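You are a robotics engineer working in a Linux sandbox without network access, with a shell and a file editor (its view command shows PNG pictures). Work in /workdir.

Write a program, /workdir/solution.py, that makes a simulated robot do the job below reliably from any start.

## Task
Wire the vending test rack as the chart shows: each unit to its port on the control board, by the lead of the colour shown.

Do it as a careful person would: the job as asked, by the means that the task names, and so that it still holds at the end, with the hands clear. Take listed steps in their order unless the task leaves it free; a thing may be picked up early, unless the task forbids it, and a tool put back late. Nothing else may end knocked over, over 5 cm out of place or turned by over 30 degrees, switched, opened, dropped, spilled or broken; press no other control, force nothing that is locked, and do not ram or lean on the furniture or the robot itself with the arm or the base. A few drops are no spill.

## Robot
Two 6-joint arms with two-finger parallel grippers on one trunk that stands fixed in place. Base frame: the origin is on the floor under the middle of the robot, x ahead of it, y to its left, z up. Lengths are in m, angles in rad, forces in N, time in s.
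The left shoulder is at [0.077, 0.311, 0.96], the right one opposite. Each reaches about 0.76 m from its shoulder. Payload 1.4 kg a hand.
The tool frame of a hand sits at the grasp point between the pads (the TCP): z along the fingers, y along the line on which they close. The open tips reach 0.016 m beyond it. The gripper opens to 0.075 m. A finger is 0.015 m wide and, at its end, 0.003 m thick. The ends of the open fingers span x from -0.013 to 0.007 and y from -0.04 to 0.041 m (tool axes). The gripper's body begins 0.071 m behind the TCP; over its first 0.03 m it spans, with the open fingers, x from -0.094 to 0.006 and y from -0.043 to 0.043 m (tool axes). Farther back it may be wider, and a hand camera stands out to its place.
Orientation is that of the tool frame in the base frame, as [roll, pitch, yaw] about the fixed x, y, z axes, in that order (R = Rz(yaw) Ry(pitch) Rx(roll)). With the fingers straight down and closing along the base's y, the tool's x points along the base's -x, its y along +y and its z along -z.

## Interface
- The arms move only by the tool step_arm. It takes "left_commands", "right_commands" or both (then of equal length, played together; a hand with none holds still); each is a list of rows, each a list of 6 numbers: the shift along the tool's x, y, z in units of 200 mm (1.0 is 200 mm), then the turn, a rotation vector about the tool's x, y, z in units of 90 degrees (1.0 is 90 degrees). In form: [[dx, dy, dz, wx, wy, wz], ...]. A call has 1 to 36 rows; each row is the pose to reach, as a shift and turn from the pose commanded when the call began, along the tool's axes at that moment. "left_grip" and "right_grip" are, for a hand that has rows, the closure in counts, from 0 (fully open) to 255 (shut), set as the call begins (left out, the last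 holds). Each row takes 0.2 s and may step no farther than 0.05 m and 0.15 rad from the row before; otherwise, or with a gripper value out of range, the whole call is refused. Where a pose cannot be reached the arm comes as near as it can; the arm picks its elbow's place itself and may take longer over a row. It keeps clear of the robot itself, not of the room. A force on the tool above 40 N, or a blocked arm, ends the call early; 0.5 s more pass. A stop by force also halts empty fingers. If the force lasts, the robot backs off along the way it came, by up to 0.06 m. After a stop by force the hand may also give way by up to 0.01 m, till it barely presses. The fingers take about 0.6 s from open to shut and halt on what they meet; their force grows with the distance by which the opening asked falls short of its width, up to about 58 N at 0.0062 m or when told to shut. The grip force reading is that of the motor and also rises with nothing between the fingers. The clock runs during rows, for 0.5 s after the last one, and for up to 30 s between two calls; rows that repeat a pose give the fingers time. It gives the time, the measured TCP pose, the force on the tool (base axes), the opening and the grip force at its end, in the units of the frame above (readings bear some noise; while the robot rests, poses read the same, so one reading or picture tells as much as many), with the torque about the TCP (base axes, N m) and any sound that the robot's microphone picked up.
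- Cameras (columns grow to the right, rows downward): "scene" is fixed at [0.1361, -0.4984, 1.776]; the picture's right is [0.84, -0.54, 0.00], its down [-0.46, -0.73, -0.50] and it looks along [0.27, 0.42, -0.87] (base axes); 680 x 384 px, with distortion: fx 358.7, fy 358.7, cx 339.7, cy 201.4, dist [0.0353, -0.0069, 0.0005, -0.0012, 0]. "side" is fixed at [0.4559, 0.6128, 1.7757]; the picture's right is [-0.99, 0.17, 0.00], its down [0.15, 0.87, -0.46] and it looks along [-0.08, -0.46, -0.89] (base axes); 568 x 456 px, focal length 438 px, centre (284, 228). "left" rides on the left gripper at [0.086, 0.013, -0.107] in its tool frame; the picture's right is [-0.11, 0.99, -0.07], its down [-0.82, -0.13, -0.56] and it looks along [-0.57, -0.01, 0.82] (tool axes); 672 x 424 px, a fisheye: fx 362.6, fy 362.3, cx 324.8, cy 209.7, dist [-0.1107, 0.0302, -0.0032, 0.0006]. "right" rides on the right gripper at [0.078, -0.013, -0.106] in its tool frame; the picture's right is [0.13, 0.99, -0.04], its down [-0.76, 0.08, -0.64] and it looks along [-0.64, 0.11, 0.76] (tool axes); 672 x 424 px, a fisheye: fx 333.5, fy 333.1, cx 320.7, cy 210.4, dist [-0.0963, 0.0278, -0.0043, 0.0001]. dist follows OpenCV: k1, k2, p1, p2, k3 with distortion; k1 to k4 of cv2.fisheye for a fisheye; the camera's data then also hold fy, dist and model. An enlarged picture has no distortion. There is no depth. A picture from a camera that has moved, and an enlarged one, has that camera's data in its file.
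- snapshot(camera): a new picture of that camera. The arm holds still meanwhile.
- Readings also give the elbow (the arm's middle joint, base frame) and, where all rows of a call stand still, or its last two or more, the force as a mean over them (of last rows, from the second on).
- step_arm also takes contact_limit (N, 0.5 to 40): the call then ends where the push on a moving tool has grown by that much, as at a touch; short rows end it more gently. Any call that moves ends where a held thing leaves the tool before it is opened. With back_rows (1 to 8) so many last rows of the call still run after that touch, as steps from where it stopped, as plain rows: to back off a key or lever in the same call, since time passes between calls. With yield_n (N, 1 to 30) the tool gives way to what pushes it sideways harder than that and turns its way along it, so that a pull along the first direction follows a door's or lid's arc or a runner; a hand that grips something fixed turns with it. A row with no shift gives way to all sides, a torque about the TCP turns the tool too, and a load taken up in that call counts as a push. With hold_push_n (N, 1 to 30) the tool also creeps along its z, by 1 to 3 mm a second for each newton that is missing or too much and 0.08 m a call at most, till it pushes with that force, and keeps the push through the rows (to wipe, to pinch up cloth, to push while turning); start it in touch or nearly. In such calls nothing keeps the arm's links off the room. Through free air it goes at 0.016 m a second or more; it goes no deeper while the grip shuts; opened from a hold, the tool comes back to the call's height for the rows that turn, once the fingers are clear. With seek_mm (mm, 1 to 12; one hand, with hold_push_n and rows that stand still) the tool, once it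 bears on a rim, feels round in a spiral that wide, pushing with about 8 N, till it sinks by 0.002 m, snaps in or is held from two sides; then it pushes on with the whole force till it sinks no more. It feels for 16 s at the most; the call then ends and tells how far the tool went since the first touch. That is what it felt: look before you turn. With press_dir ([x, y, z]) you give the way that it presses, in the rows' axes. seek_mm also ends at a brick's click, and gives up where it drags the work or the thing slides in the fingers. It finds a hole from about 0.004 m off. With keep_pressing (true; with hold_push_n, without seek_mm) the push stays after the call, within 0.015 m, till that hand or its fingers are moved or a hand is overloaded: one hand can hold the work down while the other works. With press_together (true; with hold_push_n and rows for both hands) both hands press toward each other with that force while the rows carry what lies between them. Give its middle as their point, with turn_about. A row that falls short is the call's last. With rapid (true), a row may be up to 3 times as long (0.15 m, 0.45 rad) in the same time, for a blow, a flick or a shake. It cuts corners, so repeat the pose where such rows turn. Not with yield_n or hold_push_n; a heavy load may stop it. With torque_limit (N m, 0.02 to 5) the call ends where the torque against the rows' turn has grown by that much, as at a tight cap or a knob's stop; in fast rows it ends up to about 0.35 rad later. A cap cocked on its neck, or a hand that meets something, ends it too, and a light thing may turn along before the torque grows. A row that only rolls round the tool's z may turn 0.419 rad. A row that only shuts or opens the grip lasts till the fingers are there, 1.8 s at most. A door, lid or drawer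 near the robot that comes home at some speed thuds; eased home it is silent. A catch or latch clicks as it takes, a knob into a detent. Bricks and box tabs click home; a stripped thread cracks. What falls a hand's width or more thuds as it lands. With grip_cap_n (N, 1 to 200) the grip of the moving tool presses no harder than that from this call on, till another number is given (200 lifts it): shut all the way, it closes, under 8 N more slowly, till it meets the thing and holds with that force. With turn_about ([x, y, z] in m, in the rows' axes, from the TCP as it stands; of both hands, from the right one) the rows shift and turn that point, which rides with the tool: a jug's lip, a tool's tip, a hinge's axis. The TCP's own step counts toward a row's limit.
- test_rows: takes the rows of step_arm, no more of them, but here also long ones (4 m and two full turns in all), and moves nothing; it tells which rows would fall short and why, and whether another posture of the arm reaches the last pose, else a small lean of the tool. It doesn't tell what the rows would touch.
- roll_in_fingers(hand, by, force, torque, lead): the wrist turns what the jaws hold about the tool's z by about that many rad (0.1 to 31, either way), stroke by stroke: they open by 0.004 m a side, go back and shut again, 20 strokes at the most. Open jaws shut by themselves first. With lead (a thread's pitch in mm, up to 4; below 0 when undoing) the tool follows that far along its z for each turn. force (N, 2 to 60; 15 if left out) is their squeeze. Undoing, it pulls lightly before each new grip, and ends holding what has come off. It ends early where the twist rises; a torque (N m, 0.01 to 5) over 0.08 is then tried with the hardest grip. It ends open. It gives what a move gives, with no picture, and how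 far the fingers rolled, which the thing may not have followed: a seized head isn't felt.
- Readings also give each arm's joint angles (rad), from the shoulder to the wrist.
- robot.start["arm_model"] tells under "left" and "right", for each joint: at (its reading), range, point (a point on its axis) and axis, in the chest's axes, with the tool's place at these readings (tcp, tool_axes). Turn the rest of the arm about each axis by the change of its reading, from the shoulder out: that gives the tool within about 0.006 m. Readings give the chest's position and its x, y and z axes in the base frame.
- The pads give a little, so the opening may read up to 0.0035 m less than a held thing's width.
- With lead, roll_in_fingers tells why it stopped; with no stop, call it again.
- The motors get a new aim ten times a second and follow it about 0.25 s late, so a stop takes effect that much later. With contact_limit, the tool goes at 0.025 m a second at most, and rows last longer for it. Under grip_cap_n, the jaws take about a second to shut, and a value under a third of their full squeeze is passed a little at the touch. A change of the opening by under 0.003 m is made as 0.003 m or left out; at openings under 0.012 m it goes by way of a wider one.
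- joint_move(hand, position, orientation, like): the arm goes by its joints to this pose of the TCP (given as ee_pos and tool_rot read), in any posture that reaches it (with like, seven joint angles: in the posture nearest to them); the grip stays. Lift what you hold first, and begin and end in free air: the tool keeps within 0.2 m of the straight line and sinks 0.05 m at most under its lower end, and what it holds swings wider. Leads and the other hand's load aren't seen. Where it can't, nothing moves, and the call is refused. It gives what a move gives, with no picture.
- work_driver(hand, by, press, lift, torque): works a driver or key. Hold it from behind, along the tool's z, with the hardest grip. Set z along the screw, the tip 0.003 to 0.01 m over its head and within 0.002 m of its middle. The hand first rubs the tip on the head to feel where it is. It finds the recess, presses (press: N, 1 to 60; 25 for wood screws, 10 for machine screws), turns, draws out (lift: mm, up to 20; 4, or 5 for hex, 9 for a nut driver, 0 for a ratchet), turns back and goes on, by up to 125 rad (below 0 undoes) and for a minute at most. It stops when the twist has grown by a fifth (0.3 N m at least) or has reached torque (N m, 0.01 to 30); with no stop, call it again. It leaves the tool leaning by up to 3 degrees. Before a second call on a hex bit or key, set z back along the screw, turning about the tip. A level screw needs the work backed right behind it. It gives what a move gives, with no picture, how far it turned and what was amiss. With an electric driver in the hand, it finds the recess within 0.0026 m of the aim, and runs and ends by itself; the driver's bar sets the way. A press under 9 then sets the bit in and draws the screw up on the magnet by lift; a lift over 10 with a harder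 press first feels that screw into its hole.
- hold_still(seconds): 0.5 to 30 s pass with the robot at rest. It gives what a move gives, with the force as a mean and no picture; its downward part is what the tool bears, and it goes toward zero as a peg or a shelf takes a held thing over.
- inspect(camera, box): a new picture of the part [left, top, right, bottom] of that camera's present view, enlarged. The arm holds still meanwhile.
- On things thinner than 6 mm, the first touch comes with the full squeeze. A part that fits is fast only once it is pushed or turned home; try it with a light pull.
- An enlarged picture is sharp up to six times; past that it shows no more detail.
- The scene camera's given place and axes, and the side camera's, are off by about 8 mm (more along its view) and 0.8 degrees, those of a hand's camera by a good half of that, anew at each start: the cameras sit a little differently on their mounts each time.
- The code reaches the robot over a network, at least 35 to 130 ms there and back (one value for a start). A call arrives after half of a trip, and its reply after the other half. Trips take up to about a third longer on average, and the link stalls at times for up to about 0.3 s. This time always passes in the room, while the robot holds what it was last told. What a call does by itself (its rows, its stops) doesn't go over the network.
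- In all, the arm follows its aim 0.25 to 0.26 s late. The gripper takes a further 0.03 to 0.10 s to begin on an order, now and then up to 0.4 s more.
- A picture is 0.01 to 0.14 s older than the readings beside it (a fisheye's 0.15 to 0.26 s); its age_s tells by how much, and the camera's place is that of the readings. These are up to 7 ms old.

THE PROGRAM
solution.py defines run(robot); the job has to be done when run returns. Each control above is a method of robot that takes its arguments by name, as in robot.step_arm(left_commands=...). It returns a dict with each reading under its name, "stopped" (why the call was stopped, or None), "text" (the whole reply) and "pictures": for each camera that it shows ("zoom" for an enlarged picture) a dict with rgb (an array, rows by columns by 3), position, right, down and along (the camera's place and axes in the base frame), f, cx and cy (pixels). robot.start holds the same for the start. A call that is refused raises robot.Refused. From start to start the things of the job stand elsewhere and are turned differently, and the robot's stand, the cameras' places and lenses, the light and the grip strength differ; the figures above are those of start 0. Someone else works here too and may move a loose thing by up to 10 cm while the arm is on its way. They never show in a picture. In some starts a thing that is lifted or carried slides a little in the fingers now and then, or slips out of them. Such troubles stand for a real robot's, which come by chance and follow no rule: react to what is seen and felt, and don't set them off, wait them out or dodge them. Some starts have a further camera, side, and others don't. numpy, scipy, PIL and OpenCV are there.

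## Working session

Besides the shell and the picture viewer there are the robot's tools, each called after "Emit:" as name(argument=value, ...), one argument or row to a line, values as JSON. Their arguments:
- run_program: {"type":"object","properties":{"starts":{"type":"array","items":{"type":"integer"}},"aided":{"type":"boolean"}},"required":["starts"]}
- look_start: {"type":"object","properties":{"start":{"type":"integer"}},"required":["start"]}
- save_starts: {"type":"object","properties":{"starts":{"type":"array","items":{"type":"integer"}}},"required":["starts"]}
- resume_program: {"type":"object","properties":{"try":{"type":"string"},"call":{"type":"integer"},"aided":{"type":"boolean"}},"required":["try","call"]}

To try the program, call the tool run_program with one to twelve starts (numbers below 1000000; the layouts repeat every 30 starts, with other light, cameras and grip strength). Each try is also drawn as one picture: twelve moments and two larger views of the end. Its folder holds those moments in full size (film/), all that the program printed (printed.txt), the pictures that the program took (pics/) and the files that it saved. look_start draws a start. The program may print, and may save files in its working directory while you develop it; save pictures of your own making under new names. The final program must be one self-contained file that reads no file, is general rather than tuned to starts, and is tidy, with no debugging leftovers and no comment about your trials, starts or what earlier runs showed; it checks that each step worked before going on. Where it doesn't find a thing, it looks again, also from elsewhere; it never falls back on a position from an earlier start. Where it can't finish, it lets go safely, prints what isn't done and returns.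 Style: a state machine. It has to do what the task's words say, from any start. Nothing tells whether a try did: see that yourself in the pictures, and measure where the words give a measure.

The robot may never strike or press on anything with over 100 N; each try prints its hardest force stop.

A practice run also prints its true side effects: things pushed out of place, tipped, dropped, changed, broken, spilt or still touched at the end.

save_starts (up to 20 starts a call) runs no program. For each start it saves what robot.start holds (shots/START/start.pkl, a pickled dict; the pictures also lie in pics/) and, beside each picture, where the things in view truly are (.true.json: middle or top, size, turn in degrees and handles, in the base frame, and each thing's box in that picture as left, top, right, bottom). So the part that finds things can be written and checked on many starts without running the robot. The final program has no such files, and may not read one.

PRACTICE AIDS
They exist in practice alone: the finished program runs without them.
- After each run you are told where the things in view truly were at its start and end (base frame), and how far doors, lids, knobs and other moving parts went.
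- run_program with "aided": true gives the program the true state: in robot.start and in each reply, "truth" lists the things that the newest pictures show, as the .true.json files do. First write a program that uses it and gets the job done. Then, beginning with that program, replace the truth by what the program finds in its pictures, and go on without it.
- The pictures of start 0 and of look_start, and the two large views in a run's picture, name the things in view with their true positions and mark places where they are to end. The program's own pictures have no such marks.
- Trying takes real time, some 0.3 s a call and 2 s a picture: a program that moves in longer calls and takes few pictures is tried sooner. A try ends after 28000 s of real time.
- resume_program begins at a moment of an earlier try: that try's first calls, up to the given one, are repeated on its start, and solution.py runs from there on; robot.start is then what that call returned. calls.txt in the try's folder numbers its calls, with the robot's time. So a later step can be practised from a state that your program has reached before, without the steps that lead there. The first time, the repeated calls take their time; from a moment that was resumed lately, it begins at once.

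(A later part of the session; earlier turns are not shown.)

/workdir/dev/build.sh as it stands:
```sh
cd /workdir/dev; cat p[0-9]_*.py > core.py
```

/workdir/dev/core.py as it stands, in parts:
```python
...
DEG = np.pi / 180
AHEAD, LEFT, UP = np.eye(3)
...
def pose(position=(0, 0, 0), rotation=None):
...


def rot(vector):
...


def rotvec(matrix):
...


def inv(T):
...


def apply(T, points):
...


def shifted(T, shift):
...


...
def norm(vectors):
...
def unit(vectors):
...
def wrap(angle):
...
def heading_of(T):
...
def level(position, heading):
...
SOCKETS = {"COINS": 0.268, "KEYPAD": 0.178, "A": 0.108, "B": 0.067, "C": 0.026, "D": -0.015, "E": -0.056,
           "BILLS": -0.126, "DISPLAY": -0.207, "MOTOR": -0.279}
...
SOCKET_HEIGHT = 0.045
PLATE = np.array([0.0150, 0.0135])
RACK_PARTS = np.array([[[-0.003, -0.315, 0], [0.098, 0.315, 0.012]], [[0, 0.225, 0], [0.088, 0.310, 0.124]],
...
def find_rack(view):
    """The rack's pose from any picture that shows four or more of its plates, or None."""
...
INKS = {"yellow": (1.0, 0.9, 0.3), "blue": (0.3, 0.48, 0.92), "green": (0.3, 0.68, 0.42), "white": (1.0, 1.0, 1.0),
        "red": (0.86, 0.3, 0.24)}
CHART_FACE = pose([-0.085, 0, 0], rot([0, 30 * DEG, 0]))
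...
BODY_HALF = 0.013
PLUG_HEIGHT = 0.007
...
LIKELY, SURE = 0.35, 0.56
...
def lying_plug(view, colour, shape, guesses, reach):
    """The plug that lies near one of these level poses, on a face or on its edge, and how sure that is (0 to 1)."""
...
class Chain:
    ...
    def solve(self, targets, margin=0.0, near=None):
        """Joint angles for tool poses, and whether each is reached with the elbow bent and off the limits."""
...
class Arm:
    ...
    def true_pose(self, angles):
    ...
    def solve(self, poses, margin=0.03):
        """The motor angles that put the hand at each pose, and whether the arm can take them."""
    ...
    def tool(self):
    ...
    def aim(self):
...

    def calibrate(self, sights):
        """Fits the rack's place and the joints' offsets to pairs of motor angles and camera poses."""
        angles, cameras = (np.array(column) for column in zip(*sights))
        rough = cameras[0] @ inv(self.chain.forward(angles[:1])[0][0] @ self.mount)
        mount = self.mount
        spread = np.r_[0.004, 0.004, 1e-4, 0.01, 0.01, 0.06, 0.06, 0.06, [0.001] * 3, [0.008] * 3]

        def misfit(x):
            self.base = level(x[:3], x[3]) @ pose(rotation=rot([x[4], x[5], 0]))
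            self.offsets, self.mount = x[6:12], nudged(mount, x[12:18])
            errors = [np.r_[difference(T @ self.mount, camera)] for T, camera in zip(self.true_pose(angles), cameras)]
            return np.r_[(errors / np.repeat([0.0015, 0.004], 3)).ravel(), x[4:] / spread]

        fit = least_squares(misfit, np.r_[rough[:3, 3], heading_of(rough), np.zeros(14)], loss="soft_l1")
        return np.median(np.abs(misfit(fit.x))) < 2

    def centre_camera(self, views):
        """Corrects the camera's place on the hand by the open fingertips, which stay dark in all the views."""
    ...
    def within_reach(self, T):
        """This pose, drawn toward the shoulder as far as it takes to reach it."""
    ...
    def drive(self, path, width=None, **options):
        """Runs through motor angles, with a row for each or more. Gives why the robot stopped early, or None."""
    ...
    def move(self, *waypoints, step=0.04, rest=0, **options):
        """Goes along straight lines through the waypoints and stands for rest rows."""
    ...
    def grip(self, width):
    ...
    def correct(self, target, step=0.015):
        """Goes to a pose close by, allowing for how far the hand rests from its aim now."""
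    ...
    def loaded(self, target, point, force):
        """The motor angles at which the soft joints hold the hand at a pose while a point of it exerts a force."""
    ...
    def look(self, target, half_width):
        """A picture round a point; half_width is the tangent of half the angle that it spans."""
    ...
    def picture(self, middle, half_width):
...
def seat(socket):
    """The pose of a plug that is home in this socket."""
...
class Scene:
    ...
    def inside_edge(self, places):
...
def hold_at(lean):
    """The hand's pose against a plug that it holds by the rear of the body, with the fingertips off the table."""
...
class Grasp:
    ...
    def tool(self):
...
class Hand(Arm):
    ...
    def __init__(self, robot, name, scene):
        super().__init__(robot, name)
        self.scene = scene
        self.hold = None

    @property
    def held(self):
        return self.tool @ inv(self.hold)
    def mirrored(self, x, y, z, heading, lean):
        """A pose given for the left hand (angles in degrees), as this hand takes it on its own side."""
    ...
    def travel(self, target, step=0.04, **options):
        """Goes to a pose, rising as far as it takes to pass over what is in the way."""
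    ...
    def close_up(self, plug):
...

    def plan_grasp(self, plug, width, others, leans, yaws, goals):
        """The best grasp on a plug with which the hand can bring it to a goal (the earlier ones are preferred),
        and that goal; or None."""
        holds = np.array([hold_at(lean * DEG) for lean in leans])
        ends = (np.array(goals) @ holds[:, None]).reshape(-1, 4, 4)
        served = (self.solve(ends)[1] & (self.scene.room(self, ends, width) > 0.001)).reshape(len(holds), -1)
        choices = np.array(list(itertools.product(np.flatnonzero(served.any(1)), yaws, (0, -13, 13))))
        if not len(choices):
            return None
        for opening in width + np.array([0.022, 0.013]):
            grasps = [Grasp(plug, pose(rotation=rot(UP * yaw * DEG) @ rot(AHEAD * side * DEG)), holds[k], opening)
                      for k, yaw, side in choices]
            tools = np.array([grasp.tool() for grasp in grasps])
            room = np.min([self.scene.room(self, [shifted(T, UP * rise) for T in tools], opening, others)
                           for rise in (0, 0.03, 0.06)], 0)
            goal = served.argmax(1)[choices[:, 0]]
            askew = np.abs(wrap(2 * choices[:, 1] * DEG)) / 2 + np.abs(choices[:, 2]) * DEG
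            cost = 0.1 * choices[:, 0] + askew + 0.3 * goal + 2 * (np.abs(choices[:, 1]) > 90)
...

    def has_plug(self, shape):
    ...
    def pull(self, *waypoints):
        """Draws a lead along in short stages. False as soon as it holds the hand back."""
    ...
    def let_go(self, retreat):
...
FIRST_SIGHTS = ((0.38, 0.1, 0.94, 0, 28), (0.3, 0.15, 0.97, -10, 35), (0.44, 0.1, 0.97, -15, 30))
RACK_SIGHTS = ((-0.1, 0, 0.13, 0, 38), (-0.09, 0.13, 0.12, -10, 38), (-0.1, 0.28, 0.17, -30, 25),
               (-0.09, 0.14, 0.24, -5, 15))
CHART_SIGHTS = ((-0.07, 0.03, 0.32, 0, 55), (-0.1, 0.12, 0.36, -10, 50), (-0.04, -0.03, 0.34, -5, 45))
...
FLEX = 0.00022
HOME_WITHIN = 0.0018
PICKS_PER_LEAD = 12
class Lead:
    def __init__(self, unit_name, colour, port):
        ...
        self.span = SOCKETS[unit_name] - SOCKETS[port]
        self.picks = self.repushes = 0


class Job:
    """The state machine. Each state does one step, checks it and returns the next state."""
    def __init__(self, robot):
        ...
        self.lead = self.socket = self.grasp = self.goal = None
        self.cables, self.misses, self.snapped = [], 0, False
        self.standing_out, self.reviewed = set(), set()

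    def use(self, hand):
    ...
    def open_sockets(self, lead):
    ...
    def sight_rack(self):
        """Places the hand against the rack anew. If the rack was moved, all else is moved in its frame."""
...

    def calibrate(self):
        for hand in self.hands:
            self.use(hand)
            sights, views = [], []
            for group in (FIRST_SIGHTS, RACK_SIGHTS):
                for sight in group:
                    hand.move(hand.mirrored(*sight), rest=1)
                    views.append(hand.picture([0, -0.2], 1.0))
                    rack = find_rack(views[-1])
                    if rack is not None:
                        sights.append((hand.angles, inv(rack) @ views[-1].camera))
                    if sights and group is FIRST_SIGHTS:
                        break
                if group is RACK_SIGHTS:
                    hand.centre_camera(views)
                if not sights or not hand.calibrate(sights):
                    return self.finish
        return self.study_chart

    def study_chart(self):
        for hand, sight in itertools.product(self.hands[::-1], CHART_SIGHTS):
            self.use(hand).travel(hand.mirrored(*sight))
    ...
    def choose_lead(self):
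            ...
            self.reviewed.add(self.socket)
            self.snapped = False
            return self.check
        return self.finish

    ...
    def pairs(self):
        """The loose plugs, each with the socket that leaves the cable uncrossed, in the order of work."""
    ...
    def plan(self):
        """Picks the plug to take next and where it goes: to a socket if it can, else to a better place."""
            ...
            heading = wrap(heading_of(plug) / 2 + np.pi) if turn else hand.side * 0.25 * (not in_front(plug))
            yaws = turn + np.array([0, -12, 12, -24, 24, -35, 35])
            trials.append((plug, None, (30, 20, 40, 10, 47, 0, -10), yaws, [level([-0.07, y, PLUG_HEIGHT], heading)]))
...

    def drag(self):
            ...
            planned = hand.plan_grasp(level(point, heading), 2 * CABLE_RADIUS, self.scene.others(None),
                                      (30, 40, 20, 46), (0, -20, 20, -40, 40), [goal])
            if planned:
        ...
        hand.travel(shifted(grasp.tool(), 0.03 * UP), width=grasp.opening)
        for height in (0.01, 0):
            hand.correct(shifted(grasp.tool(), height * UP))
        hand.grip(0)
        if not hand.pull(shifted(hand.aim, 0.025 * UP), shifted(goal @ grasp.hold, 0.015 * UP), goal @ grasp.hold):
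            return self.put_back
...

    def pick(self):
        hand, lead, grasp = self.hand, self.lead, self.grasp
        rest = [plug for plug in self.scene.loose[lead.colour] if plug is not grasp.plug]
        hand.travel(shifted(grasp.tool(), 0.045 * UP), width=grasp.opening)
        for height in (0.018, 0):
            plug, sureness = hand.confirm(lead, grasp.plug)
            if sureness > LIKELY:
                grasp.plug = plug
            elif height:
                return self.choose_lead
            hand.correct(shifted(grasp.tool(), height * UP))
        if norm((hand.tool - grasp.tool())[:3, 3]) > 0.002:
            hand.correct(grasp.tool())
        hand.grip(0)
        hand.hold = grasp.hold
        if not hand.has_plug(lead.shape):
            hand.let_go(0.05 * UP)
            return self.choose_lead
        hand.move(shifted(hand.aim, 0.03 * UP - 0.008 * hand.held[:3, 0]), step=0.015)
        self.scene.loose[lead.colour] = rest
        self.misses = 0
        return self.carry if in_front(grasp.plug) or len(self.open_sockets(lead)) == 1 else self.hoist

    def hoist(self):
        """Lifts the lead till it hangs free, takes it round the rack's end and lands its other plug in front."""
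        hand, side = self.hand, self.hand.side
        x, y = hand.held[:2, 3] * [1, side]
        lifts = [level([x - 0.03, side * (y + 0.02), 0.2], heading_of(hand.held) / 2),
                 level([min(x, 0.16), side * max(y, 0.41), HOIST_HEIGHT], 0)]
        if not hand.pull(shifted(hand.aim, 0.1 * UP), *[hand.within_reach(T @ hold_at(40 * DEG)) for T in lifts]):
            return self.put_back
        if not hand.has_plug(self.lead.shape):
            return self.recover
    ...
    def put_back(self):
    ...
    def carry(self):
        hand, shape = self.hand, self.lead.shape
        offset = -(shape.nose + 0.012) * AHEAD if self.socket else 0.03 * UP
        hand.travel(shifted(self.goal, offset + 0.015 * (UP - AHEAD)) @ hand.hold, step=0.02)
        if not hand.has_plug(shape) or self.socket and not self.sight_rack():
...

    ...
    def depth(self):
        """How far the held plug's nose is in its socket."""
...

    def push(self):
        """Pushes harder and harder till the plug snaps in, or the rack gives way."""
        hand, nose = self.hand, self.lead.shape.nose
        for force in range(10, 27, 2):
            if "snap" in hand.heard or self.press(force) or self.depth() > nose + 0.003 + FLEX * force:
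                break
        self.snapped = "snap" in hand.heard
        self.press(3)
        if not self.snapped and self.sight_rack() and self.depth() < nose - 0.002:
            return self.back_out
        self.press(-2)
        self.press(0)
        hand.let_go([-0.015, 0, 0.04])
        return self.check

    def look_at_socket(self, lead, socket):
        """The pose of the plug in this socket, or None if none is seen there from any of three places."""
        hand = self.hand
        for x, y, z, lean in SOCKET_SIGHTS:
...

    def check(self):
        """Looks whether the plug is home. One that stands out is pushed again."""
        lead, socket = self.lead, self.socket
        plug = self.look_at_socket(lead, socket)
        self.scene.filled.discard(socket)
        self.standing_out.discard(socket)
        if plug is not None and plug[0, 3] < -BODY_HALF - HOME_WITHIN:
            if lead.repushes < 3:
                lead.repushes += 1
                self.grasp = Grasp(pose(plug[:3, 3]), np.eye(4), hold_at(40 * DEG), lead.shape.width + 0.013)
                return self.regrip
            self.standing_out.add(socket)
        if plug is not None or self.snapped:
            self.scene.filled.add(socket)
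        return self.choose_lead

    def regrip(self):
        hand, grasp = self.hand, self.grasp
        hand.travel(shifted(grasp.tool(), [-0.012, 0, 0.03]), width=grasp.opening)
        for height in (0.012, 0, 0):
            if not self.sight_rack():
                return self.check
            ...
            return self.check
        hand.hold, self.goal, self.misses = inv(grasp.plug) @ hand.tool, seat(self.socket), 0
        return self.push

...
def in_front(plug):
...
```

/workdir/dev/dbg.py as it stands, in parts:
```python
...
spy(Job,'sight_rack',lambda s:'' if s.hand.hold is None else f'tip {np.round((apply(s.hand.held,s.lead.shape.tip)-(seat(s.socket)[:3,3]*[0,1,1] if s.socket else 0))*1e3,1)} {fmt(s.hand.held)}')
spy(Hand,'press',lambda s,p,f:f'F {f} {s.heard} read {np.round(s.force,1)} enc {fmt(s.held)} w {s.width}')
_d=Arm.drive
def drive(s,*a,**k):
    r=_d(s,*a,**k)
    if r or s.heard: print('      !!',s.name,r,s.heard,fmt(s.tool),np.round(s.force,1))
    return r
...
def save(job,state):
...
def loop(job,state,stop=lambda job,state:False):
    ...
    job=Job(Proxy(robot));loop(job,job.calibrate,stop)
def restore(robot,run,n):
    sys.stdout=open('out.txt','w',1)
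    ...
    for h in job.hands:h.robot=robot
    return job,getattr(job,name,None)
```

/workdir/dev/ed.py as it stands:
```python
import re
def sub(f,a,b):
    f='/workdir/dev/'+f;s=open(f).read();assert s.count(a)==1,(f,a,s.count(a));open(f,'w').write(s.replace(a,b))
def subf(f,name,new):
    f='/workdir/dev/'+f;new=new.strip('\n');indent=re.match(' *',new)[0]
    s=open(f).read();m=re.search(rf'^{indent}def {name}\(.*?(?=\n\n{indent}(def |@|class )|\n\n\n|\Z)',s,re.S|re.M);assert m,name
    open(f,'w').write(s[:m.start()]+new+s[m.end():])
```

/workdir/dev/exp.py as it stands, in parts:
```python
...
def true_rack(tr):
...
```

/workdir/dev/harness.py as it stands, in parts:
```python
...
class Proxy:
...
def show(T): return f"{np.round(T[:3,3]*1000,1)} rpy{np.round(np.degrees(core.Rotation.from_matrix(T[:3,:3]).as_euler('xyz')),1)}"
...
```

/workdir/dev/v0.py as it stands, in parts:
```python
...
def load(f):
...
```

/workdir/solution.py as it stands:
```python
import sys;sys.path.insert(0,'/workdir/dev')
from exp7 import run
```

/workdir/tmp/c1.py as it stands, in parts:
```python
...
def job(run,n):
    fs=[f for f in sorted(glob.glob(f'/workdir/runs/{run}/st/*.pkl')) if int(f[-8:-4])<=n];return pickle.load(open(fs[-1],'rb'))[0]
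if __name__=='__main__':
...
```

```bash
cd /workdir && cat > tmp/e2.py <<'E'
import sys; sys.path.insert(0,'/workdir/dev')
from ed import *
subf('p7_hand.py','press','''
    def press(self, plug, force, sideways=0.0):
        """Pushes the held plug ahead with this force. Bearing down as well keeps the rack's ends from sliding,
        and the arm's aim near the hand."""
        on_feet = force * (0.5 + 0.5 * abs(plug[1, 3]) / FOOT_Y)
        least = max(0.1 * force * (force > 9), (on_feet - SLIDING_FORCE) / FOOT_FRICTION)
        for down in np.arange(least, least + 13):
            angles = self.loaded(plug @ self.hold, plug[:3, 3] + BODY_HALF * AHEAD, [force, sideways, -down])
            if norm((self.true_pose(angles)[0] - self.tool)[:3, 3]) < 0.16 or down > 0.55 * force:
                break
        return self.drive([(self.command + angles) / 2, angles, angles])
''')
sub('p2_rack.py','''PLATE = np.array''','''FOOT_Y, FOOT_FRICTION, SLIDING_FORCE = 0.28, 0.6, 14
PLATE = np.array''')
subf('p7_hand.py','confirm','''
    def confirm(self, lead, plug, reach=0.015):
        """A closer look at a plug that should lie about here. Gives its pose and how sure that is."""
        guesses = [level([*plug[:2, 3], PLUG_HEIGHT], heading_of(plug) + turn * DEG) for turn in (0, -15, 15)]
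        return lying_plug(self.close_up(plug), lead.colour, lead.shape, guesses, reach)
''')
subf('p7_hand.py','plan_grasp','''
    def plan_grasp(self, plug, width, others, leans, yaws, goals, tilts=(0, -13, 13)):
        """The best grasp on a plug with which the hand can bring it to a goal (the earlier ones are preferred),
        and that goal; or None. Grasps like those that have failed are shunned."""
        holds = np.array([hold_at(lean * DEG) for lean in leans])
        ends = (np.array(goals) @ holds[:, None]).reshape(-1, 4, 4)
        served = (self.solve(ends)[1] & (self.scene.room(self, ends, width) > 0.001)).reshape(len(holds), -1)
        choices = np.array(list(itertools.product(np.flatnonzero(served.any(1)), yaws, tilts)))
        if not len(choices):
            return None
        for opening in width + np.array([0.022, 0.013]):
            grasps = [Grasp(plug, pose(rotation=rot(UP * yaw * DEG) @ rot(AHEAD * tilt * DEG)), holds[k], opening)
                      for k, yaw, tilt in choices]
            tools = np.array([grasp.tool() for grasp in grasps])
            room = np.min([self.scene.room(self, [shifted(T, UP * rise) for T in tools], opening, others)
                           for rise in (0, 0.03, 0.06)], 0)
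            goal = served.argmax(1)[choices[:, 0]]
            askew = np.abs(wrap(2 * choices[:, 1] * DEG)) / 2 + np.abs(choices[:, 2]) * DEG
            cost = 0.1 * choices[:, 0] + askew + 0.3 * goal + 2 * (np.abs(choices[:, 1]) > 90)
            cost = cost - 80 * np.minimum(room, 0.014) + 0.5 * ~self.solve(tools, 0.1)[1]
            for failed in self.failed_near(plug):
                cost += np.exp(-(norm(rotvec(tools[:, :3, :3] @ failed[:3, :3].T)) / 0.2) ** 2)
            cost[(room < 0.004) | ~self.solve(tools, 0.045)[1]] = np.inf
            if np.isfinite(cost.min()):
                return grasps[np.argmin(cost)], goals[goal[np.argmin(cost)]]
        return None

    def failed_near(self, plug):
        return [tool for tool in self.failed_grasps if norm((tool - plug)[:2, 3]) < 0.02]
''')
sub('p7_hand.py','''        self.hold = None

    @property''','''        self.hold = None
        self.failed_grasps = []

    @property''')
sub('p8_job.py','''        self.picks = self.repushes = 0
''','''        self.picks = 0
''')
sub('p8_job.py','HOME_WITHIN = 0.0018','HOME_WITHIN = 0.0026')
sub('p8_job.py','''        self.cables, self.misses, self.snapped = [], 0, False
        self.standing_out, self.reviewed = set(), set()
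''','''        self.cables, self.misses = [], 0
        self.latched, self.standing_out, self.reviewed = set(), set(), set()
        self.repushes = dict.fromkeys(SOCKETS, 0)
''')
sub('p8_job.py','''            self.snapped = False
''','')
subf('p8_job.py','press','''
    def press(self, force, sideways=0.0):
        along = self.hand.held[0, 3] - self.goal[0, 3] + 0.002 * (force > 0)
        return self.hand.press(shifted(self.goal, along * AHEAD), force, sideways)
''')
sub('p8_job.py','''        hand, shape = self.hand, self.lead.shape
        hand.correct(shifted(self.goal, (0.002''','''        hand, shape = self.hand, self.lead.shape
        hand.snaps = 0
        hand.correct(shifted(self.goal, (0.002''')
subf('p8_job.py','push','''
    def push(self):
        """Pushes harder and harder, at last with a wiggle, till the plug snaps in or the rack gives way."""
        hand, nose = self.hand, self.lead.shape.nose
        for force in range(10, 25 if self.repushes[self.socket] > 1 else 23, 2):
            wiggle = 2 * (force > 14) * (-1) ** (force // 2)
            if hand.snaps or self.press(force, wiggle) or self.depth() > nose + 0.003 + FLEX * force:
                break
        self.press(3)
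        if hand.snaps:
            self.latched.add(self.socket)
        elif self.socket not in self.latched and self.sight_rack() and self.depth() < nose - 0.002:
            return self.back_out
        self.press(-2)
        self.press(0)
        hand.let_go([-0.015, 0, 0.04])
        return self.check
''')
subf('p8_job.py','check','''
    def check(self):
        """Looks whether the plug is home. One that stands out or has not snapped in is pushed again."""
        lead, socket = self.lead, self.socket
        plug = self.look_at_socket(lead, socket)
        self.scene.filled.discard(socket)
        self.standing_out.discard(socket)
        if plug is None and socket in self.reviewed:
            self.latched.discard(socket)
            self.reviewed.discard(socket)
        if plug is not None:
            if plug[0, 3] < -BODY_HALF - HOME_WITHIN:
                self.standing_out.add(socket)
            if socket not in self.latched - self.standing_out and self.repushes[socket] < 3:
                self.repushes[socket] += 1
                self.grasp = Grasp(pose(plug[:3, 3]), np.eye(4), hold_at(40 * DEG), lead.shape.width + 0.013)
                return self.regrip
        if plug is not None or socket in self.latched:
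            self.scene.filled.add(socket)
        return self.choose_lead
''')
sub('p8_job.py','''        hand.hold, self.goal, self.misses = inv(grasp.plug) @ hand.tool, seat(self.socket), 0
''','''        hand.hold, hand.snaps = inv(grasp.plug) @ hand.tool, 0
        self.goal, self.misses = seat(self.socket), 0
''')
subf('p8_job.py','pick','''
    def pick(self):
        """Comes down on the plug in stages, looking where it lies each time, and grips it."""
        hand, lead, grasp = self.hand, self.lead, self.grasp
        rest = [plug for plug in self.scene.loose[lead.colour] if plug is not grasp.plug]
        hand.travel(shifted(grasp.tool(), 0.045 * UP), width=grasp.opening)
        for height, reach in ((0.018, 0.015), (0, 0.006)):
            plug, sureness = hand.confirm(lead, grasp.plug, reach)
            if sureness > (LIKELY if norm((plug - grasp.plug)[:2, 3]) < reach / 2 else SURE + 0.05):
                grasp.plug = plug
            elif height and not hand.failed_near(grasp.plug):
                return self.withdraw
            off = hand.correct(shifted(grasp.tool(), height * UP))
            if off > 0.01:
                return self.withdraw
        if off > 0.002:
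            hand.correct(grasp.tool())
        hand.grip(0)
        hand.hold = grasp.hold
        if not hand.has_plug(lead.shape):
            return self.withdraw
        hand.move(shifted(hand.aim, 0.03 * UP - 0.008 * hand.held[:3, 0]), step=0.015)
        self.scene.loose[lead.colour] = rest
        self.misses = 0
        return self.carry if in_front(grasp.plug) or len(self.open_sockets(lead)) == 1 else self.hoist

    def withdraw(self):
        """Gives up a grasp, so that another is tried next."""
        self.hand.failed_grasps.append(self.grasp.tool())
        self.hand.let_go(0.05 * UP)
        return self.choose_lead
''')
subf('p8_job.py','calibrate','''
    def calibrate(self):
        """Finds the rack with each hand, and from several sights of it how the arm and its camera truly stand."""
        for hand in self.hands:
            self.use(hand)
            sights, views = [], [hand.picture([0, -0.2], 1.0)]
            for group in (FIRST_SIGHTS, RACK_SIGHTS):
                for sight in group:
                    hand.move(hand.mirrored(*sight), rest=1)
                    views.append(hand.picture([0, -0.2], 1.0))
                    rack = find_rack(views[-1])
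                    if rack is not None:
                        sights.append((hand.angles, inv(rack) @ views[-1].camera))
                    if sights and group is FIRST_SIGHTS:
                        break
                if group is RACK_SIGHTS:
                    hand.centre_camera(views)
                if not sights or not hand.calibrate(sights):
                    return self.finish
        return self.study_chart
''')
sub('p8_job.py','''(-0.1, 0.28, 0.17, -30, 25),
               (-0.09, 0.14, 0.24, -5, 15))''','''(-0.1, 0.28, 0.17, -30, 25),
               (-0.03, 0.39, 0.2, -25, 15), (-0.09, 0.14, 0.24, -5, 15))''')
sub('dbg.py',"{f} {s.heard} read","{f} {'snap'*s.snaps} read")
sub('dbg.py',"lambda s,p,f:","lambda s,p,f,*a:")
sub('dbg.py',"if r or s.heard: print('      !!',s.name,r,s.heard,","if r or s.robot.last.get('heard'): print('      !!',s.name,r,s.robot.last.get('heard'),")
E
python tmp/e2.py && sh dev/build.sh; ls shots; cat > tmp/feas.py <<'E'
import sys,glob; sys.path.insert(0,'/workdir/dev')
from harness import *
from core import *
from exp import true_rack
class R: pass
def mk(s):
    r=R();r.start=pickle.load(open(f'/workdir/shots/{s}/start.pkl','rb'));J=Job(r)
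    tr={}
    for f in glob.glob(f'/workdir/shots/{s}/pics/*.true.json'):
        d=json.load(open(f))
        for t in (d if isinstance(d,list) else d['things']): tr[t['name'],tuple(t['centre'])]=t
    tr=list(tr.values());W=true_rack(tr)
    for h in J.hands:h.base=inv(W)
    c=[t for t in tr if 'chart' in t['name']]
    J.scene.chart=pose([.25,0,0])@CHART_FACE if not c else inv(W)@level([*c[0]['centre'][:2],W[2,3]],(c[0]['yaw']+90)*DEG)@CHART_FACE
    J.scene.table_middle=np.array([.35,0,0]);J.scene.table_radius=.605
    J.leads=[Lead(*x) for x in (('COINS','yellow','B'),('KEYPAD','blue','A'),('BILLS','green','E'),('DISPLAY','white','C'),('MOTOR','red','D'))]
    for col in INKS:
        P=[apply(inv(W),t['centre']) for t in tr if t['name']==col+' plug']
        Ld=[apply(inv(W),t['centre']) for t in tr if t['name']==col+' lead']
        if len(P)==2:
            a=np.cross(P[0]-P[1],UP);a*=np.sign(a@((P[0]+P[1])/2-Ld[0]));h=np.arctan2(a[1],a[0])
            J.scene.loose[col]=[level([*p[:2],.007],h) for p in P]
    return J,W,bool(c)
if __name__=='__main__':
  for s in map(int,sys.argv[1:]) if sys.argv[1:] else range(30):
    J,W,c=mk(s);o=f'{s:2d} x{W[0,3]:.2f} {"" if c else "nochart"}'
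    for J.lead in [J.leads[k] for k in(0,3,4)]:
        J.hand=J.hands[J.lead.colour!='yellow'];P=J.scene.loose[J.lead.colour]
        if len(P)<2:o+=' | ?';continue
        n=dict(yellow=23,white=26,red=29)[J.lead.colour]
        J.cables=[apply(p,[[-.027-.005*k,0,-.005] for k in range(n)]) for p in P]
        under=[bool(((c[:,0]>-.003)&(c[:,0]<.098+.03*(np.arange(n)>n-3))&(abs(c[:,1])<.317)).any()) for c in J.cables]
        J.cables=[c[J.scene.inside_edge(c)>0] for c in J.cables]
        st=J.plan().__name__;p=J.pairs()[0][0]
        o+=f' | {J.lead.colour[0]} {p[0,3]:.2f},{p[1,3]:.2f},{heading_of(p)/DEG:3.0f} {"T"*sum(under):2s} '
        if st=='pick':
            g=J.grasp;e=np.degrees(Rotation.from_matrix(g.twist[:3,:3]).as_euler('xyz'))
            o+=f'{J.socket or "-"}{"i" if g.plug is p else "o"} l{np.degrees(np.arcsin(g.hold[0,2])):3.0f} y{e[2]:4.0f} t{e[0]:3.0f}'
        else:o+=f'{st:18s}'
        J.scene.loose[J.lead.colour]=[]
    print(o)
E
python tmp/feas.py
```

```text
0
1
10
11
12
13
14
15
16
17
18
19
2
20
21
22
23
24
25
26
27
28
29
3
30
31
32
33
34
35
36
37
38
39
4
5
6
7
8
9Traceback (most recent call last):
  File "/workdir/tmp/feas.py", line 27, in <module>
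    J,W,c=mk(s);o=f'{s:2d} x{W[0,3]:.2f} {"" if c else "nochart"}'
          ~~^^^
  File "/workdir/tmp/feas.py", line 12, in mk
    tr=list(tr.values());W=true_rack(tr)
                           ~~~~~~~~~^^^^
  File "/workdir/dev/exp.py", line 5, in true_rack
    t=[t for t in tr if 'rack' in t['name']][0]
      ~~~~~~~~~~~~~~~~~~~~~~~~~~~~~~~~~~~~~~^^^
IndexError: list index out of range
```

```bash
cd /workdir && python - <<'E'
import json,glob
for s in range(40):
    N={}
    for f in glob.glob(f'/workdir/shots/{s}/pics/*.true.json'):
        d=json.load(open(f))
        for t in (d if isinstance(d,list) else d['things']): N[t['name'],tuple(t['centre'])]=t
    n=[k[0] for k in N]
    print(s,len(n),'rack' if any('rack' in a for a in n) else '',[a for a in n if 'plug' not in a and 'lead' not in a and 'rack' not in a],sum('plug' in a for a in n),end=' ; ')
E
ls shots/0/pics tmp
```

```text
0 15  [] 10 ; 1 15  [] 10 ; 2 15  [] 10 ; 3 16 rack [] 10 ; 4 15  [] 10 ; 5 16 rack [] 10 ; 6 15  [] 10 ; 7 15  [] 10 ; 8 16 rack [] 10 ; 9 15  [] 10 ; 10 15  [] 10 ; 11 16 rack [] 10 ; 12 15  [] 10 ; 13 15  [] 10 ; 14 15  [] 10 ; 15 15  [] 10 ; 16 15  [] 10 ; 17 16 rack [] 10 ; 18 15  [] 10 ; 19 15  [] 10 ; 20 16 rack [] 10 ; 21 16 rack [] 10 ; 22 15  [] 10 ; 23 16 rack [] 10 ; 24 15  [] 10 ; 25 16 rack [] 10 ; 26 15  [] 10 ; 27 15  [] 10 ; 28 15  [] 10 ; 29 16 rack [] 10 ; 30 15  [] 10 ; 31 15  [] 10 ; 32 15  [] 10 ; 33 15  [] 10 ; 34 15  [] 10 ; 35 15  [] 10 ; 36 15  [] 10 ; 37 16 rack [] 10 ; 38 15  [] 10 ; 39 15  [] 10 ; shots/0/pics:
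000_left.json
000_left.png
000_left.true.json
000_right.json
000_right.png
000_right.true.json
000_scene.json
000_scene.png
000_scene.true.json
000_side.json
000_side.png
000_side.true.json

tmp:
a.png
b.png
ba.pkl
ba.py
ba2.py
c1.py
c2.py
cc.py
cc2.py
col.py
det.py
e1.py
e2.py
err.pkl
err.py
err2.py
feas.py
ins.py
is.py
k.py
lay.png
lg.py
m.py
mh.py
mh2.py
mont.py
pf.py
rk.py
scene0.png
scene10.png
scene20.png
sr.py
sum.py
t.py
top.py
tr.py
vm.py
```

```bash
cd /workdir && python - <<'E'
import sys; sys.path.insert(0,'/workdir/dev')
from ed import *
sub('dbg.py','''def restore(''','''def patch(job):
    if not hasattr(job,'latched'):
        job.latched=set(job.scene.filled);job.repushes=dict.fromkeys(SOCKETS,0)
        for h in job.hands:h.snaps=0;h.failed_grasps=[]
    return job
def restore(''')
sub('dbg.py',"    return job,getattr","    return patch(job),getattr")
E
cat > tmp/feas.py <<'E'
import sys,glob; sys.path.insert(0,'/workdir/dev')
from harness import *
from core import *
def patch(job):
    if not hasattr(job,'latched'):
        job.latched=set(job.scene.filled);job.repushes=dict.fromkeys(SOCKETS,0)
        for h in job.hands:h.snaps=0;h.failed_grasps=[]
    return job
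def mk(d):
    for f in sorted(glob.glob(d+'/st/*.pkl')):
        J,n=pickle.load(open(f,'rb'))
        if n=='choose_lead':return patch(J)
def gs(g):
    e=np.degrees(Rotation.from_matrix(g.twist[:3,:3]).as_euler('xyz'));return f'l{np.degrees(np.arcsin(g.hold[0,2])):3.0f} y{e[2]:4.0f} t{e[0]:3.0f}'
if __name__=='__main__':
  for d in [d for a in sys.argv[1:] for d in sorted(glob.glob(f'/workdir/runs/{a}*'),key=lambda d:int(d.split('start')[1]))]:
    J=mk(d);o=f'{d.split("start")[1]:2s} x{inv(J.hands[1].base)[0,3]:.2f}'
    for J.lead in J.leads[2:]:
        J.hand=J.hands[J.lead.colour!='yellow'];P=J.scene.loose[J.lead.colour]
        if len(P)<1:o+=' | ?';continue
        n=dict(yellow=23,white=26,red=29)[J.lead.colour]
        J.cables=[apply(p,[[-.027-.005*k,0,-.005] for k in range(n)]) for p in P]
        under=[bool(((c[:,0]>-.003)&(c[:,0]<.098+.03*(np.arange(n)>n-3))&(abs(c[:,1])<.317)).any()) for c in J.cables]
        J.cables=[c[J.scene.inside_edge(c)>0] for c in J.cables]
        st=J.plan().__name__;p=J.pairs()[0][0]
        o+=f' | {J.lead.colour[0]}{len(P)} {p[0,3]:.2f},{p[1,3]:.2f},{heading_of(p)/DEG:3.0f} {"T"*sum(under):2s} '
        if st=='pick':o+=f'{(J.socket or "-")[0]}{"i" if J.grasp.plug is p else "o"} '+gs(J.grasp)
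        else:o+=f'{st:18s}'
        J.scene.loose[J.lead.colour]=[]
    print(o)
E
python tmp/feas.py 023 022; python tmp/sum.py 023 | cut -c1-150
```

```text
0  x0.46 | y2 0.06,0.37, 31    Bi l 40 y -24 t-13 | w2 0.26,-0.23,-25 TT -o l 40 y  35 t 13 | r2 0.22,-0.45, 19    Di l 43 y   0 t  0
1  x0.57 | y2 0.15,0.31, 22 T  -o l 40 y   0 t-13 | w2 0.21,-0.26,  3 T  drag               | r2 0.26,-0.48, 34    drag              
2  x0.48 | y2 0.22,0.34,-15    drag               | w2 0.09,-0.35, 13    Ci l 40 y   0 t  0 | r2 0.15,-0.47,-12    Di l 40 y   0 t  0
3  x0.48 | y2 0.27,0.30,-14    drag               | w2 0.14,-0.33, -5    Ci l 40 y  24 t 13 | r2 0.21,-0.49,  0    Di l 40 y   0 t  0
5  x0.46 | y2 0.19,0.30, 14 T  Bi l 37 y -24 t-13 | w2 0.09,-0.35,-10    Ci l 40 y  12 t 13 | r2 0.17,-0.45, 26    Di l 40 y   0 t  0
6  x0.53 | y2 0.21,0.35,-15    -i l 47 y   0 t 13 | w2 0.15,-0.29,-17 TT -o l 30 y  12 t 13 | r2 0.17,-0.43,-32    Di l 40 y   0 t  0
8  x0.46 | y2 0.22,0.25,-20 T  Bi l 40 y -24 t  0 | w2 0.24,-0.24,  5 T  Ci l 43 y  24 t 13 | r2 0.20,-0.47, 16    Di l 40 y   0 t  0
9  x0.48 | y2 0.16,0.26,-29 T  -o l 40 y -12 t  0 | w2 0.15,-0.35, 13    Ci l 40 y   0 t  0 | r2 0.17,-0.49, -9    Di l 40 y   0 t  0
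11 x0.50 | y2 0.14,0.28, -6 T  -o l 40 y -12 t-13 | w2 0.25,-0.27,-16 TT -o l 40 y  12 t  0 | r2 0.23,-0.44, 35    Di l 40 y   0 t-13
12 x0.46 | y2 0.14,0.34, -3    Bi l 40 y -12 t-13 | w2 0.18,-0.25,-12 TT -o l 30 y  24 t  0 | r2 0.22,-0.46,  5    Di l 40 y   0 t-13
19 x0.52 | y2 0.21,0.35,-22    drag               | w2 0.08,-0.35, 29    Ci l 40 y   0 t  0 | r2 0.26,-0.50,-12    drag              
29 x0.46 | y2 0.23,0.25, 31 TT -o l 40 y -35 t-13 | w2 0.20,-0.26, -9 TT -i l 40 y  35 t 13 | r2 0.20,-0.44, 29    Di l 43 y   0 t  0
2  x0.48 | y2 0.22,0.34,-14    drag               | w2 0.09,-0.35, 12    Ci l 40 y   0 t  0 | r2 0.15,-0.47,-12    Di l 40 y   0 t  0
4  x0.52 | y2 0.17,0.26,-21 T  drag               | w2 0.19,-0.30, 21    Ci l 40 y   0 t  0 | r2 0.23,-0.48,  4    Di l 40 y   0 t-13
7  x0.48 | y2 0.13,0.38,-37    Bi l 40 y   0 t  0 | w2 0.07,-0.35,-26    Ci l 40 y  24 t 13 | r2 0.26,-0.46,  3    Di l 43 y   0 t-13
17 x0.51 | y2 0.06,0.36,  5    Bi l 40 y -12 t-13 | w2 0.18,-0.30, 33    Ci l 40 y   0 t  0 | r2 0.15,-0.48, -9    Di l 40 y   0 t  0
023_start0 [411] t=456 rt=834 FINISH red COINS 
    blue@37: lPcaeuR(KE,16) lPcaeuR(A,14)
    green@112: lPcaeuR(E,16) lPcaeuR(BI,14)
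    yellow@182: lPHcaeuR(B,16) lPcaeuR(CO,14)
    white@266: l-P l-P l--P l--PHT
    red@307: lPHcaeuR(D,14) lPcaeuR(MO,12)RRRRRRRR<finish>
    END ['A', 'B', 'BILLS', 'COINS', 'D', 'E', 'KEYPAD', 'MOTOR'] 8
023_start1 [484] t=588 rt=928 FINISH red COINS 
    blue@37: lPcaeuR(KE,16) lPcaeuR(A,14)
    green@111: lPcaeuR(E,14) lPcaeuR(BI,14)
    yellow@180: l--PHcL lPcaeuR(B,14) lPcaeu!R(CO,-)
    white@286: l-----D-- l--PHT
    red@317: l-----D-------------- l-----D-------------- l-----D-------------- l-----D-------------- l-----D-------------- l-----D-------------- l----
    END ['A', 'B', 'BILLS', 'COINS', 'E', 'KEYPAD'] 6
023_start2 [499] t=560 rt=1025 FINISH red COINS 
    blue@37: lPcabaeuR(KE,14) lPcaeuR(A,12)
    green@118: lPcaeuR(E,14) lPcaeuR(BI,16)
    yellow@186: l-----D lPHcaeuR(B,12) lPcaeuR(CO,14)
    white@283: lPHcaeuR(C,16) lPcaeuR(DI,16)
    red@369: l--P lPHcaeuR(D,14) lPcaeuR(MO,18)RRRRRRRRRR<finish>
    'B', 'BILLS', 'C', 'COINS', 'D', 'DISPLAY', 'E', 'KEYPAD', 'MOTOR'] 10
023_start3 [404] t=478 rt=862 FINISH red COINS 
    blue@37: lPcaeuR(KE,12) lPcaeuR(A,14)
    green@104: lPcaeuR(BI,18) lPcaeuR(E,12)
    yellow@175: l-PHcL lPcaXL lPcaeuR(CO,16) lP lP lP lP
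    white@283: lPHT
    red@297: lPHcaeuR(D,14) lPcaeuR(MO,12)RRRRRRR<finish>
    END ['A', 'BILLS', 'COINS', 'D', 'E', 'KEYPAD', 'MOTOR'] 7
023_start5 [524] t=578 rt=1117 FINISH red COINS 
    blue@37: lPcaeuR(KE,16) lPcaeuR(A,12)
    green@104: lPcaeuR(E,14) lPcaeuR(BI,16)
    yellow@172: lPHcaeuR(B,14) lPcaeuR(CO,16)
    white@263: lPHcaeuR(C,18) lPcaeuR(DI,12)
    red@344: lPHcaeuR(D,14) lPcaeubaXL lPcaeubaeuR(MO,16)RRRRRRRRRR<finish>
    'B', 'BILLS', 'C', 'COINS', 'D', 'DISPLAY', 'E', 'KEYPAD', 'MOTOR'] 10
023_start6 [438] t=513 rt=936 FINISH red COINS 
    blue@37: lPcaeuR(KE,14) lPcaeuR(A,12)
    green@103: lPcaeuR(E,14) lPcaeuR(BI,14)
    yellow@170: l-PHcL lPcaXL lPc?aebaeuR(B,18) lPcaeuR(CO,16)
    white@311: l--PHT
    red@325: lPHcaeuR(D,16) lPcaeuR(MO,18)RRRRRRRR<finish>
    END ['A', 'B', 'BILLS', 'COINS', 'D', 'E', 'KEYPAD', 'MOTOR'] 8
023_start8 [305] t=346 rt=639 FINISH red KEYPAD 
    blue@37: lPcaeuR(KE,14) lPcaeuR(A,14)
    green@105: lPcaeuR(E,16) lPcaeuR(BI,16)
    yellow@177: lPHT
    white@192: lP!HT
    red@208: lPHcaeuR(D,12) lPcaeuR(MO,12)RRRRRR<finish>
    END ['A', 'BILLS', 'D', 'E', 'KEYPAD', 'MOTOR'] 6
023_start9 [412] t=475 rt=877 FINISH red KEYPAD 
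    blue@37: lPc?aXL lPcaeuR(KE,14) lPcaeuR(A,16)
    green@131: lPcaeuR(E,16) lPcaeuR(BI,16)
    yellow@200: l--PHT
    white@223: lPHcaeuR(C,16) lPcaeuR(DI,16)
    red@306: lPHcaeuR(D,14) lPcaeuR(MO,14)RRRRRRRR<finish>
    END ['A', 'BILLS', 'C', 'D', 'DISPLAY', 'E', 'KEYPAD', 'MOTOR'] 8
023_start11 [425] t=461 rt=879 FINISH red COINS  nocentre
    blue@37: lPc?aeuR(KE,14) lPcaeuR(A,12)
    green@105: lPcaeuR(E,16) lPcaeuR(BI,14)
    yellow@174: lPHcaeuR(B,14) lPc?a?XL lPcaeuR(CO,16)
    white@294: lPHT!
    red@310: lPHcaeuR(D,14) lPcaeuR(MO,14)RRRRRRRR<finish>
    END ['A', 'B', 'BILLS', 'COINS', 'D', 'E', 'KEYPAD', 'MOTOR'] 8
023_start12 [480] t=512 rt=1015 FINISH red COINS 
    blue@37: lPcaeuR(KE,16) lPcaeuR(A,16)
    green@108: lPcaeuR(E,16) lPcaeuR(BI,12)
    yellow@177: lPHcaeuR(B,12) lPcaeuR(CO,16)
    white@263: l--PHcL lPcaeuR(C,16) lPcaeuR(DI,16)
    red@363: lPHcaeuR(D,18) lPcaeuR(MO,14)RRRRRRRRRR<finish>
    'B', 'BILLS', 'C', 'COINS', 'D', 'DISPLAY', 'E', 'KEYPAD', 'MOTOR'] 10
023_start19 [535] t=605 rt=1001 FINISH red KEYPAD 
    blue@37: lPc?aeuR(KE,16) lPcaeuR(A,14)
    green@108: lPcaeuR(BI,14) lPcaeuR(E,12)
    yellow@175: l-----D- l-----D- l-----D- l-----D- l-----D- l-----D- l-----D-
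    white@267: lPHcaeuR(C,16) lPcaeuR(DI,12)
    red@353: l-----D l-----D lPHcabaeuR(D,12) lPcababaeuR(MO,14)RRRRRRRR<finish>
    END ['A', 'BILLS', 'C', 'D', 'DISPLAY', 'E', 'KEYPAD', 'MOTOR'] 8
023_start29 [422] t=514 rt=809 FINISH red KEYPAD 
    blue@37: lPcaeuR(KE,14) lPcaeuR(A,16)
    green@112: lPcaeuR(E,22) lPcaeuR(BI,16)
    yellow@184: l--PHT
    white@203: l-P l-P l-P lP lP lP lP
    red@277: lP lP lP lPHcabaeuR(D,16) lP lP lPRRRRR<finish>
    END ['A', 'BILLS', 'D', 'E', 'KEYPAD'] 5
```

```bash
cd /workdir && python tmp/top.py 023 12:w 11:y 1:y 29:w; grep -n "white" runs/023_start12/out.txt | head -8 | cut -c1-250; cat tmp/lg.py
```

```text
192:[263] t=281 rt=543 LOCATE white COINS 
193:[265] t=285 rt=547 PLAN white COINS ([ 184. -249.    7.] rpy[  0.   0. -13.], [ 168.2 -317.     7. ] rpy[  0.   0. -13.])
197:[265] t=285 rt=548 PICK white None 
200:[273] t=295 rt=560 HOIST white None 
201:[287] t=314 rt=606 CARRY white None 
203:[290] t=319 rt=618 LAY_DOWN white None 
204:[293] t=323 rt=623 CHOOSE_LEAD white None ([ -94.9 -223.4    7. ] rpy[  0.   0. -22.], [ -71.  -297.3    7. ] rpy[  0.   0. -12.])
205:[293] t=323 rt=623 LOCATE white None 
import sys,glob; sys.path.insert(0,'/workdir/dev')
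from harness import *
d,a,b=sys.argv[1:4]
for n,name,k,o,dt in loadlog('/workdir/runs/'+d):
    if int(a)<=n<=int(b) and name=='step_arm':
        h='left' if 'left_commands' in k else 'right'
        print(n,h[0],len(k[h+'_commands']),np.round(np.array(k[h+'_commands'][-1])*[200,200,200,90,90,90],1),k.get(h+'_grip',''),o[h+'_ee_pos'],o[h+'_contact_force'],o[h+'_width'],np.round(np.delete(o[h+'_joint angles'],2),2),(o['stopped'] or '')[:90],o.get('heard') or '')
```

View /workdir/tmp/a.png

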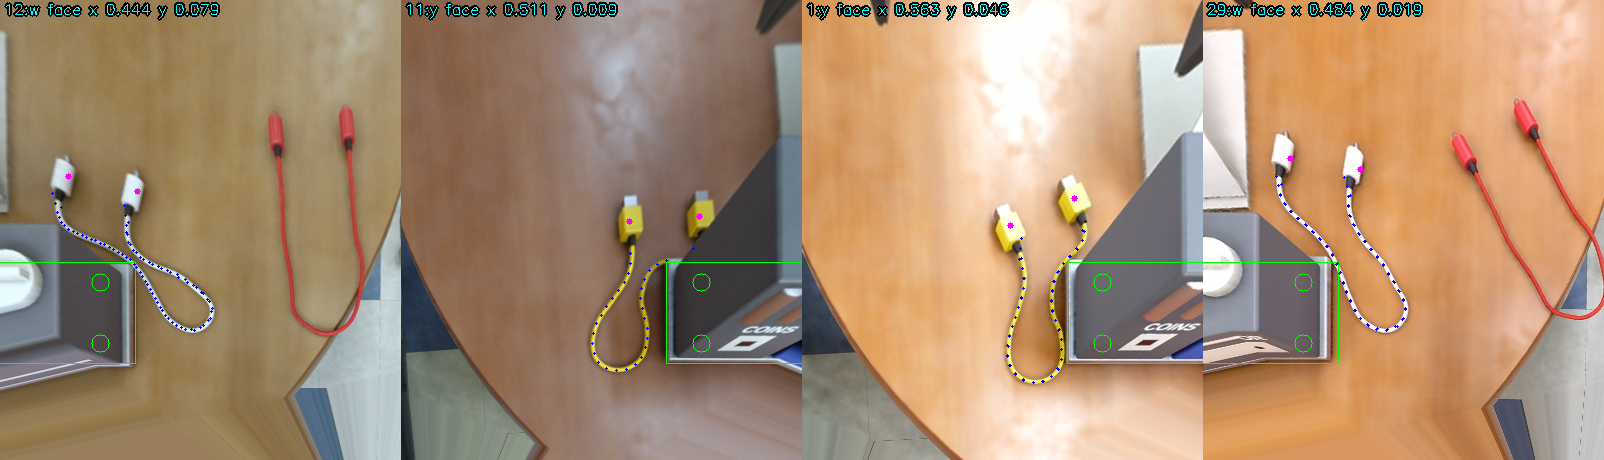

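```bash
cd /workdir && cat > dev/exp8.py <<'E'
from dbg import *
import dbg
def rk(robot): r=robot.rack; return r and (r['centre'],r['yaw'],r.get('tilt'))
def tug(job,top=20):
    h=job.hand;robot=h.robot;s=h.side
    T=h.within_reach(level([.15,s*.56,.27],0)@hold_at(35*DEG))
    ok=h.pull(shifted(h.aim,.07*UP),T);print('pull',ok,show(h.tool),rk(robot))
    if ok:return True
    h.look([.08,s*.3,0],.7);R=h.aim[:3,:3];F=6
    for k in range(16):
        p=h.tool[:3,3];d=unit(p-[.09,s*.3,0]+[0,s*.01,0])
        q=h.loaded(pose(p+.002*d,R),p,F*d);st=h.drive([(h.command+q)/2,q,q,q]);mv=(h.tool[:3,3]-p)@d
        print('   F',F,'moved %.1f'%(mv*1e3),show(h.tool),np.round(h.force,1),h.width,st)
        if st or mv>.03 or h.width<.005:break
        if mv<.006:F+=2
        if F>top:break
    h.move(pose(h.tool[:3,3],R),step=.03);h.look([.08,s*.3,0],.7)
    ok=h.pull(T);print('pull2',ok,show(h.tool),rk(robot));h.look([.08,s*.3,0],.7)
    return ok
def run(robot):
    sys.stdout=open('out.txt','w',1)
    job=Job(Proxy(robot));loop(job,job.calibrate,lambda j,s:s.__name__=='choose_lead')
    for lead in job.leads:lead.picks=99
    for lead in job.leads[2:4]:
        lead.picks=PICKS_PER_LEAD-3;last=[]
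        loop(job,job.choose_lead,lambda j,s:last.append(s.__name__) or s.__name__ in('hoist','finish','carry'))
        if last[-1]=='hoist':
            print('TUG',lead.colour);save(job,job.hoist);h=job.hand
            if tug(job):
                h.move(h.within_reach(level([.12,h.side*.42,.012],0)@hold_at(35*DEG)),step=.025);h.let_go(.05*UP)
            else: job.put_back()
        lead.picks=99
    save(job,job.choose_lead)
E
echo "import sys; sys.path.insert(0,'/workdir/dev')
from exp8 import run" > solution.py
python - <<'E'
import sys; sys.path.insert(0,'/workdir/dev')
from ed import *
sub('p8_job.py','''                                      (30, 40, 20, 46), (0, -20, 20, -40, 40), [goal])''','''                                      (30, 40, 20, 46), (0, -20, 20, -40, 40, -55, 55), [goal], tilts=[0])''')
sub('p8_job.py','''        for height in (0.01, 0):
            hand.correct(shifted(grasp.tool(), height * UP))
        hand.grip(0)
        if not hand.pull(shifted(hand.aim, 0.025 * UP),''','''        if hand.correct(shifted(grasp.tool(), 0.01 * UP)) > 0.01 or hand.correct(grasp.tool()) > 0.01:
            return self.withdraw
        hand.drive([hand.loaded(shifted(grasp.tool(), -0.003 * UP), point, -2 * UP)] * 2)
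        hand.grip(0)
        if not hand.pull(shifted(grasp.tool(), 0.025 * UP),''')
sub('p8_job.py',"np.array([0, -12, 12, -24, 24, -35, 35])","np.array([0, -12, 12, -24, 24, -35, 35, -45, 45])")
E
sh dev/build.sh; grep -n "hand.pull(shifted(grasp" dev/core.py
```

```text
1299:        if not hand.pull(shifted(grasp.tool(), 0.025 * UP), shifted(goal @ grasp.hold, 0.015 * UP), goal @ grasp.hold):
```

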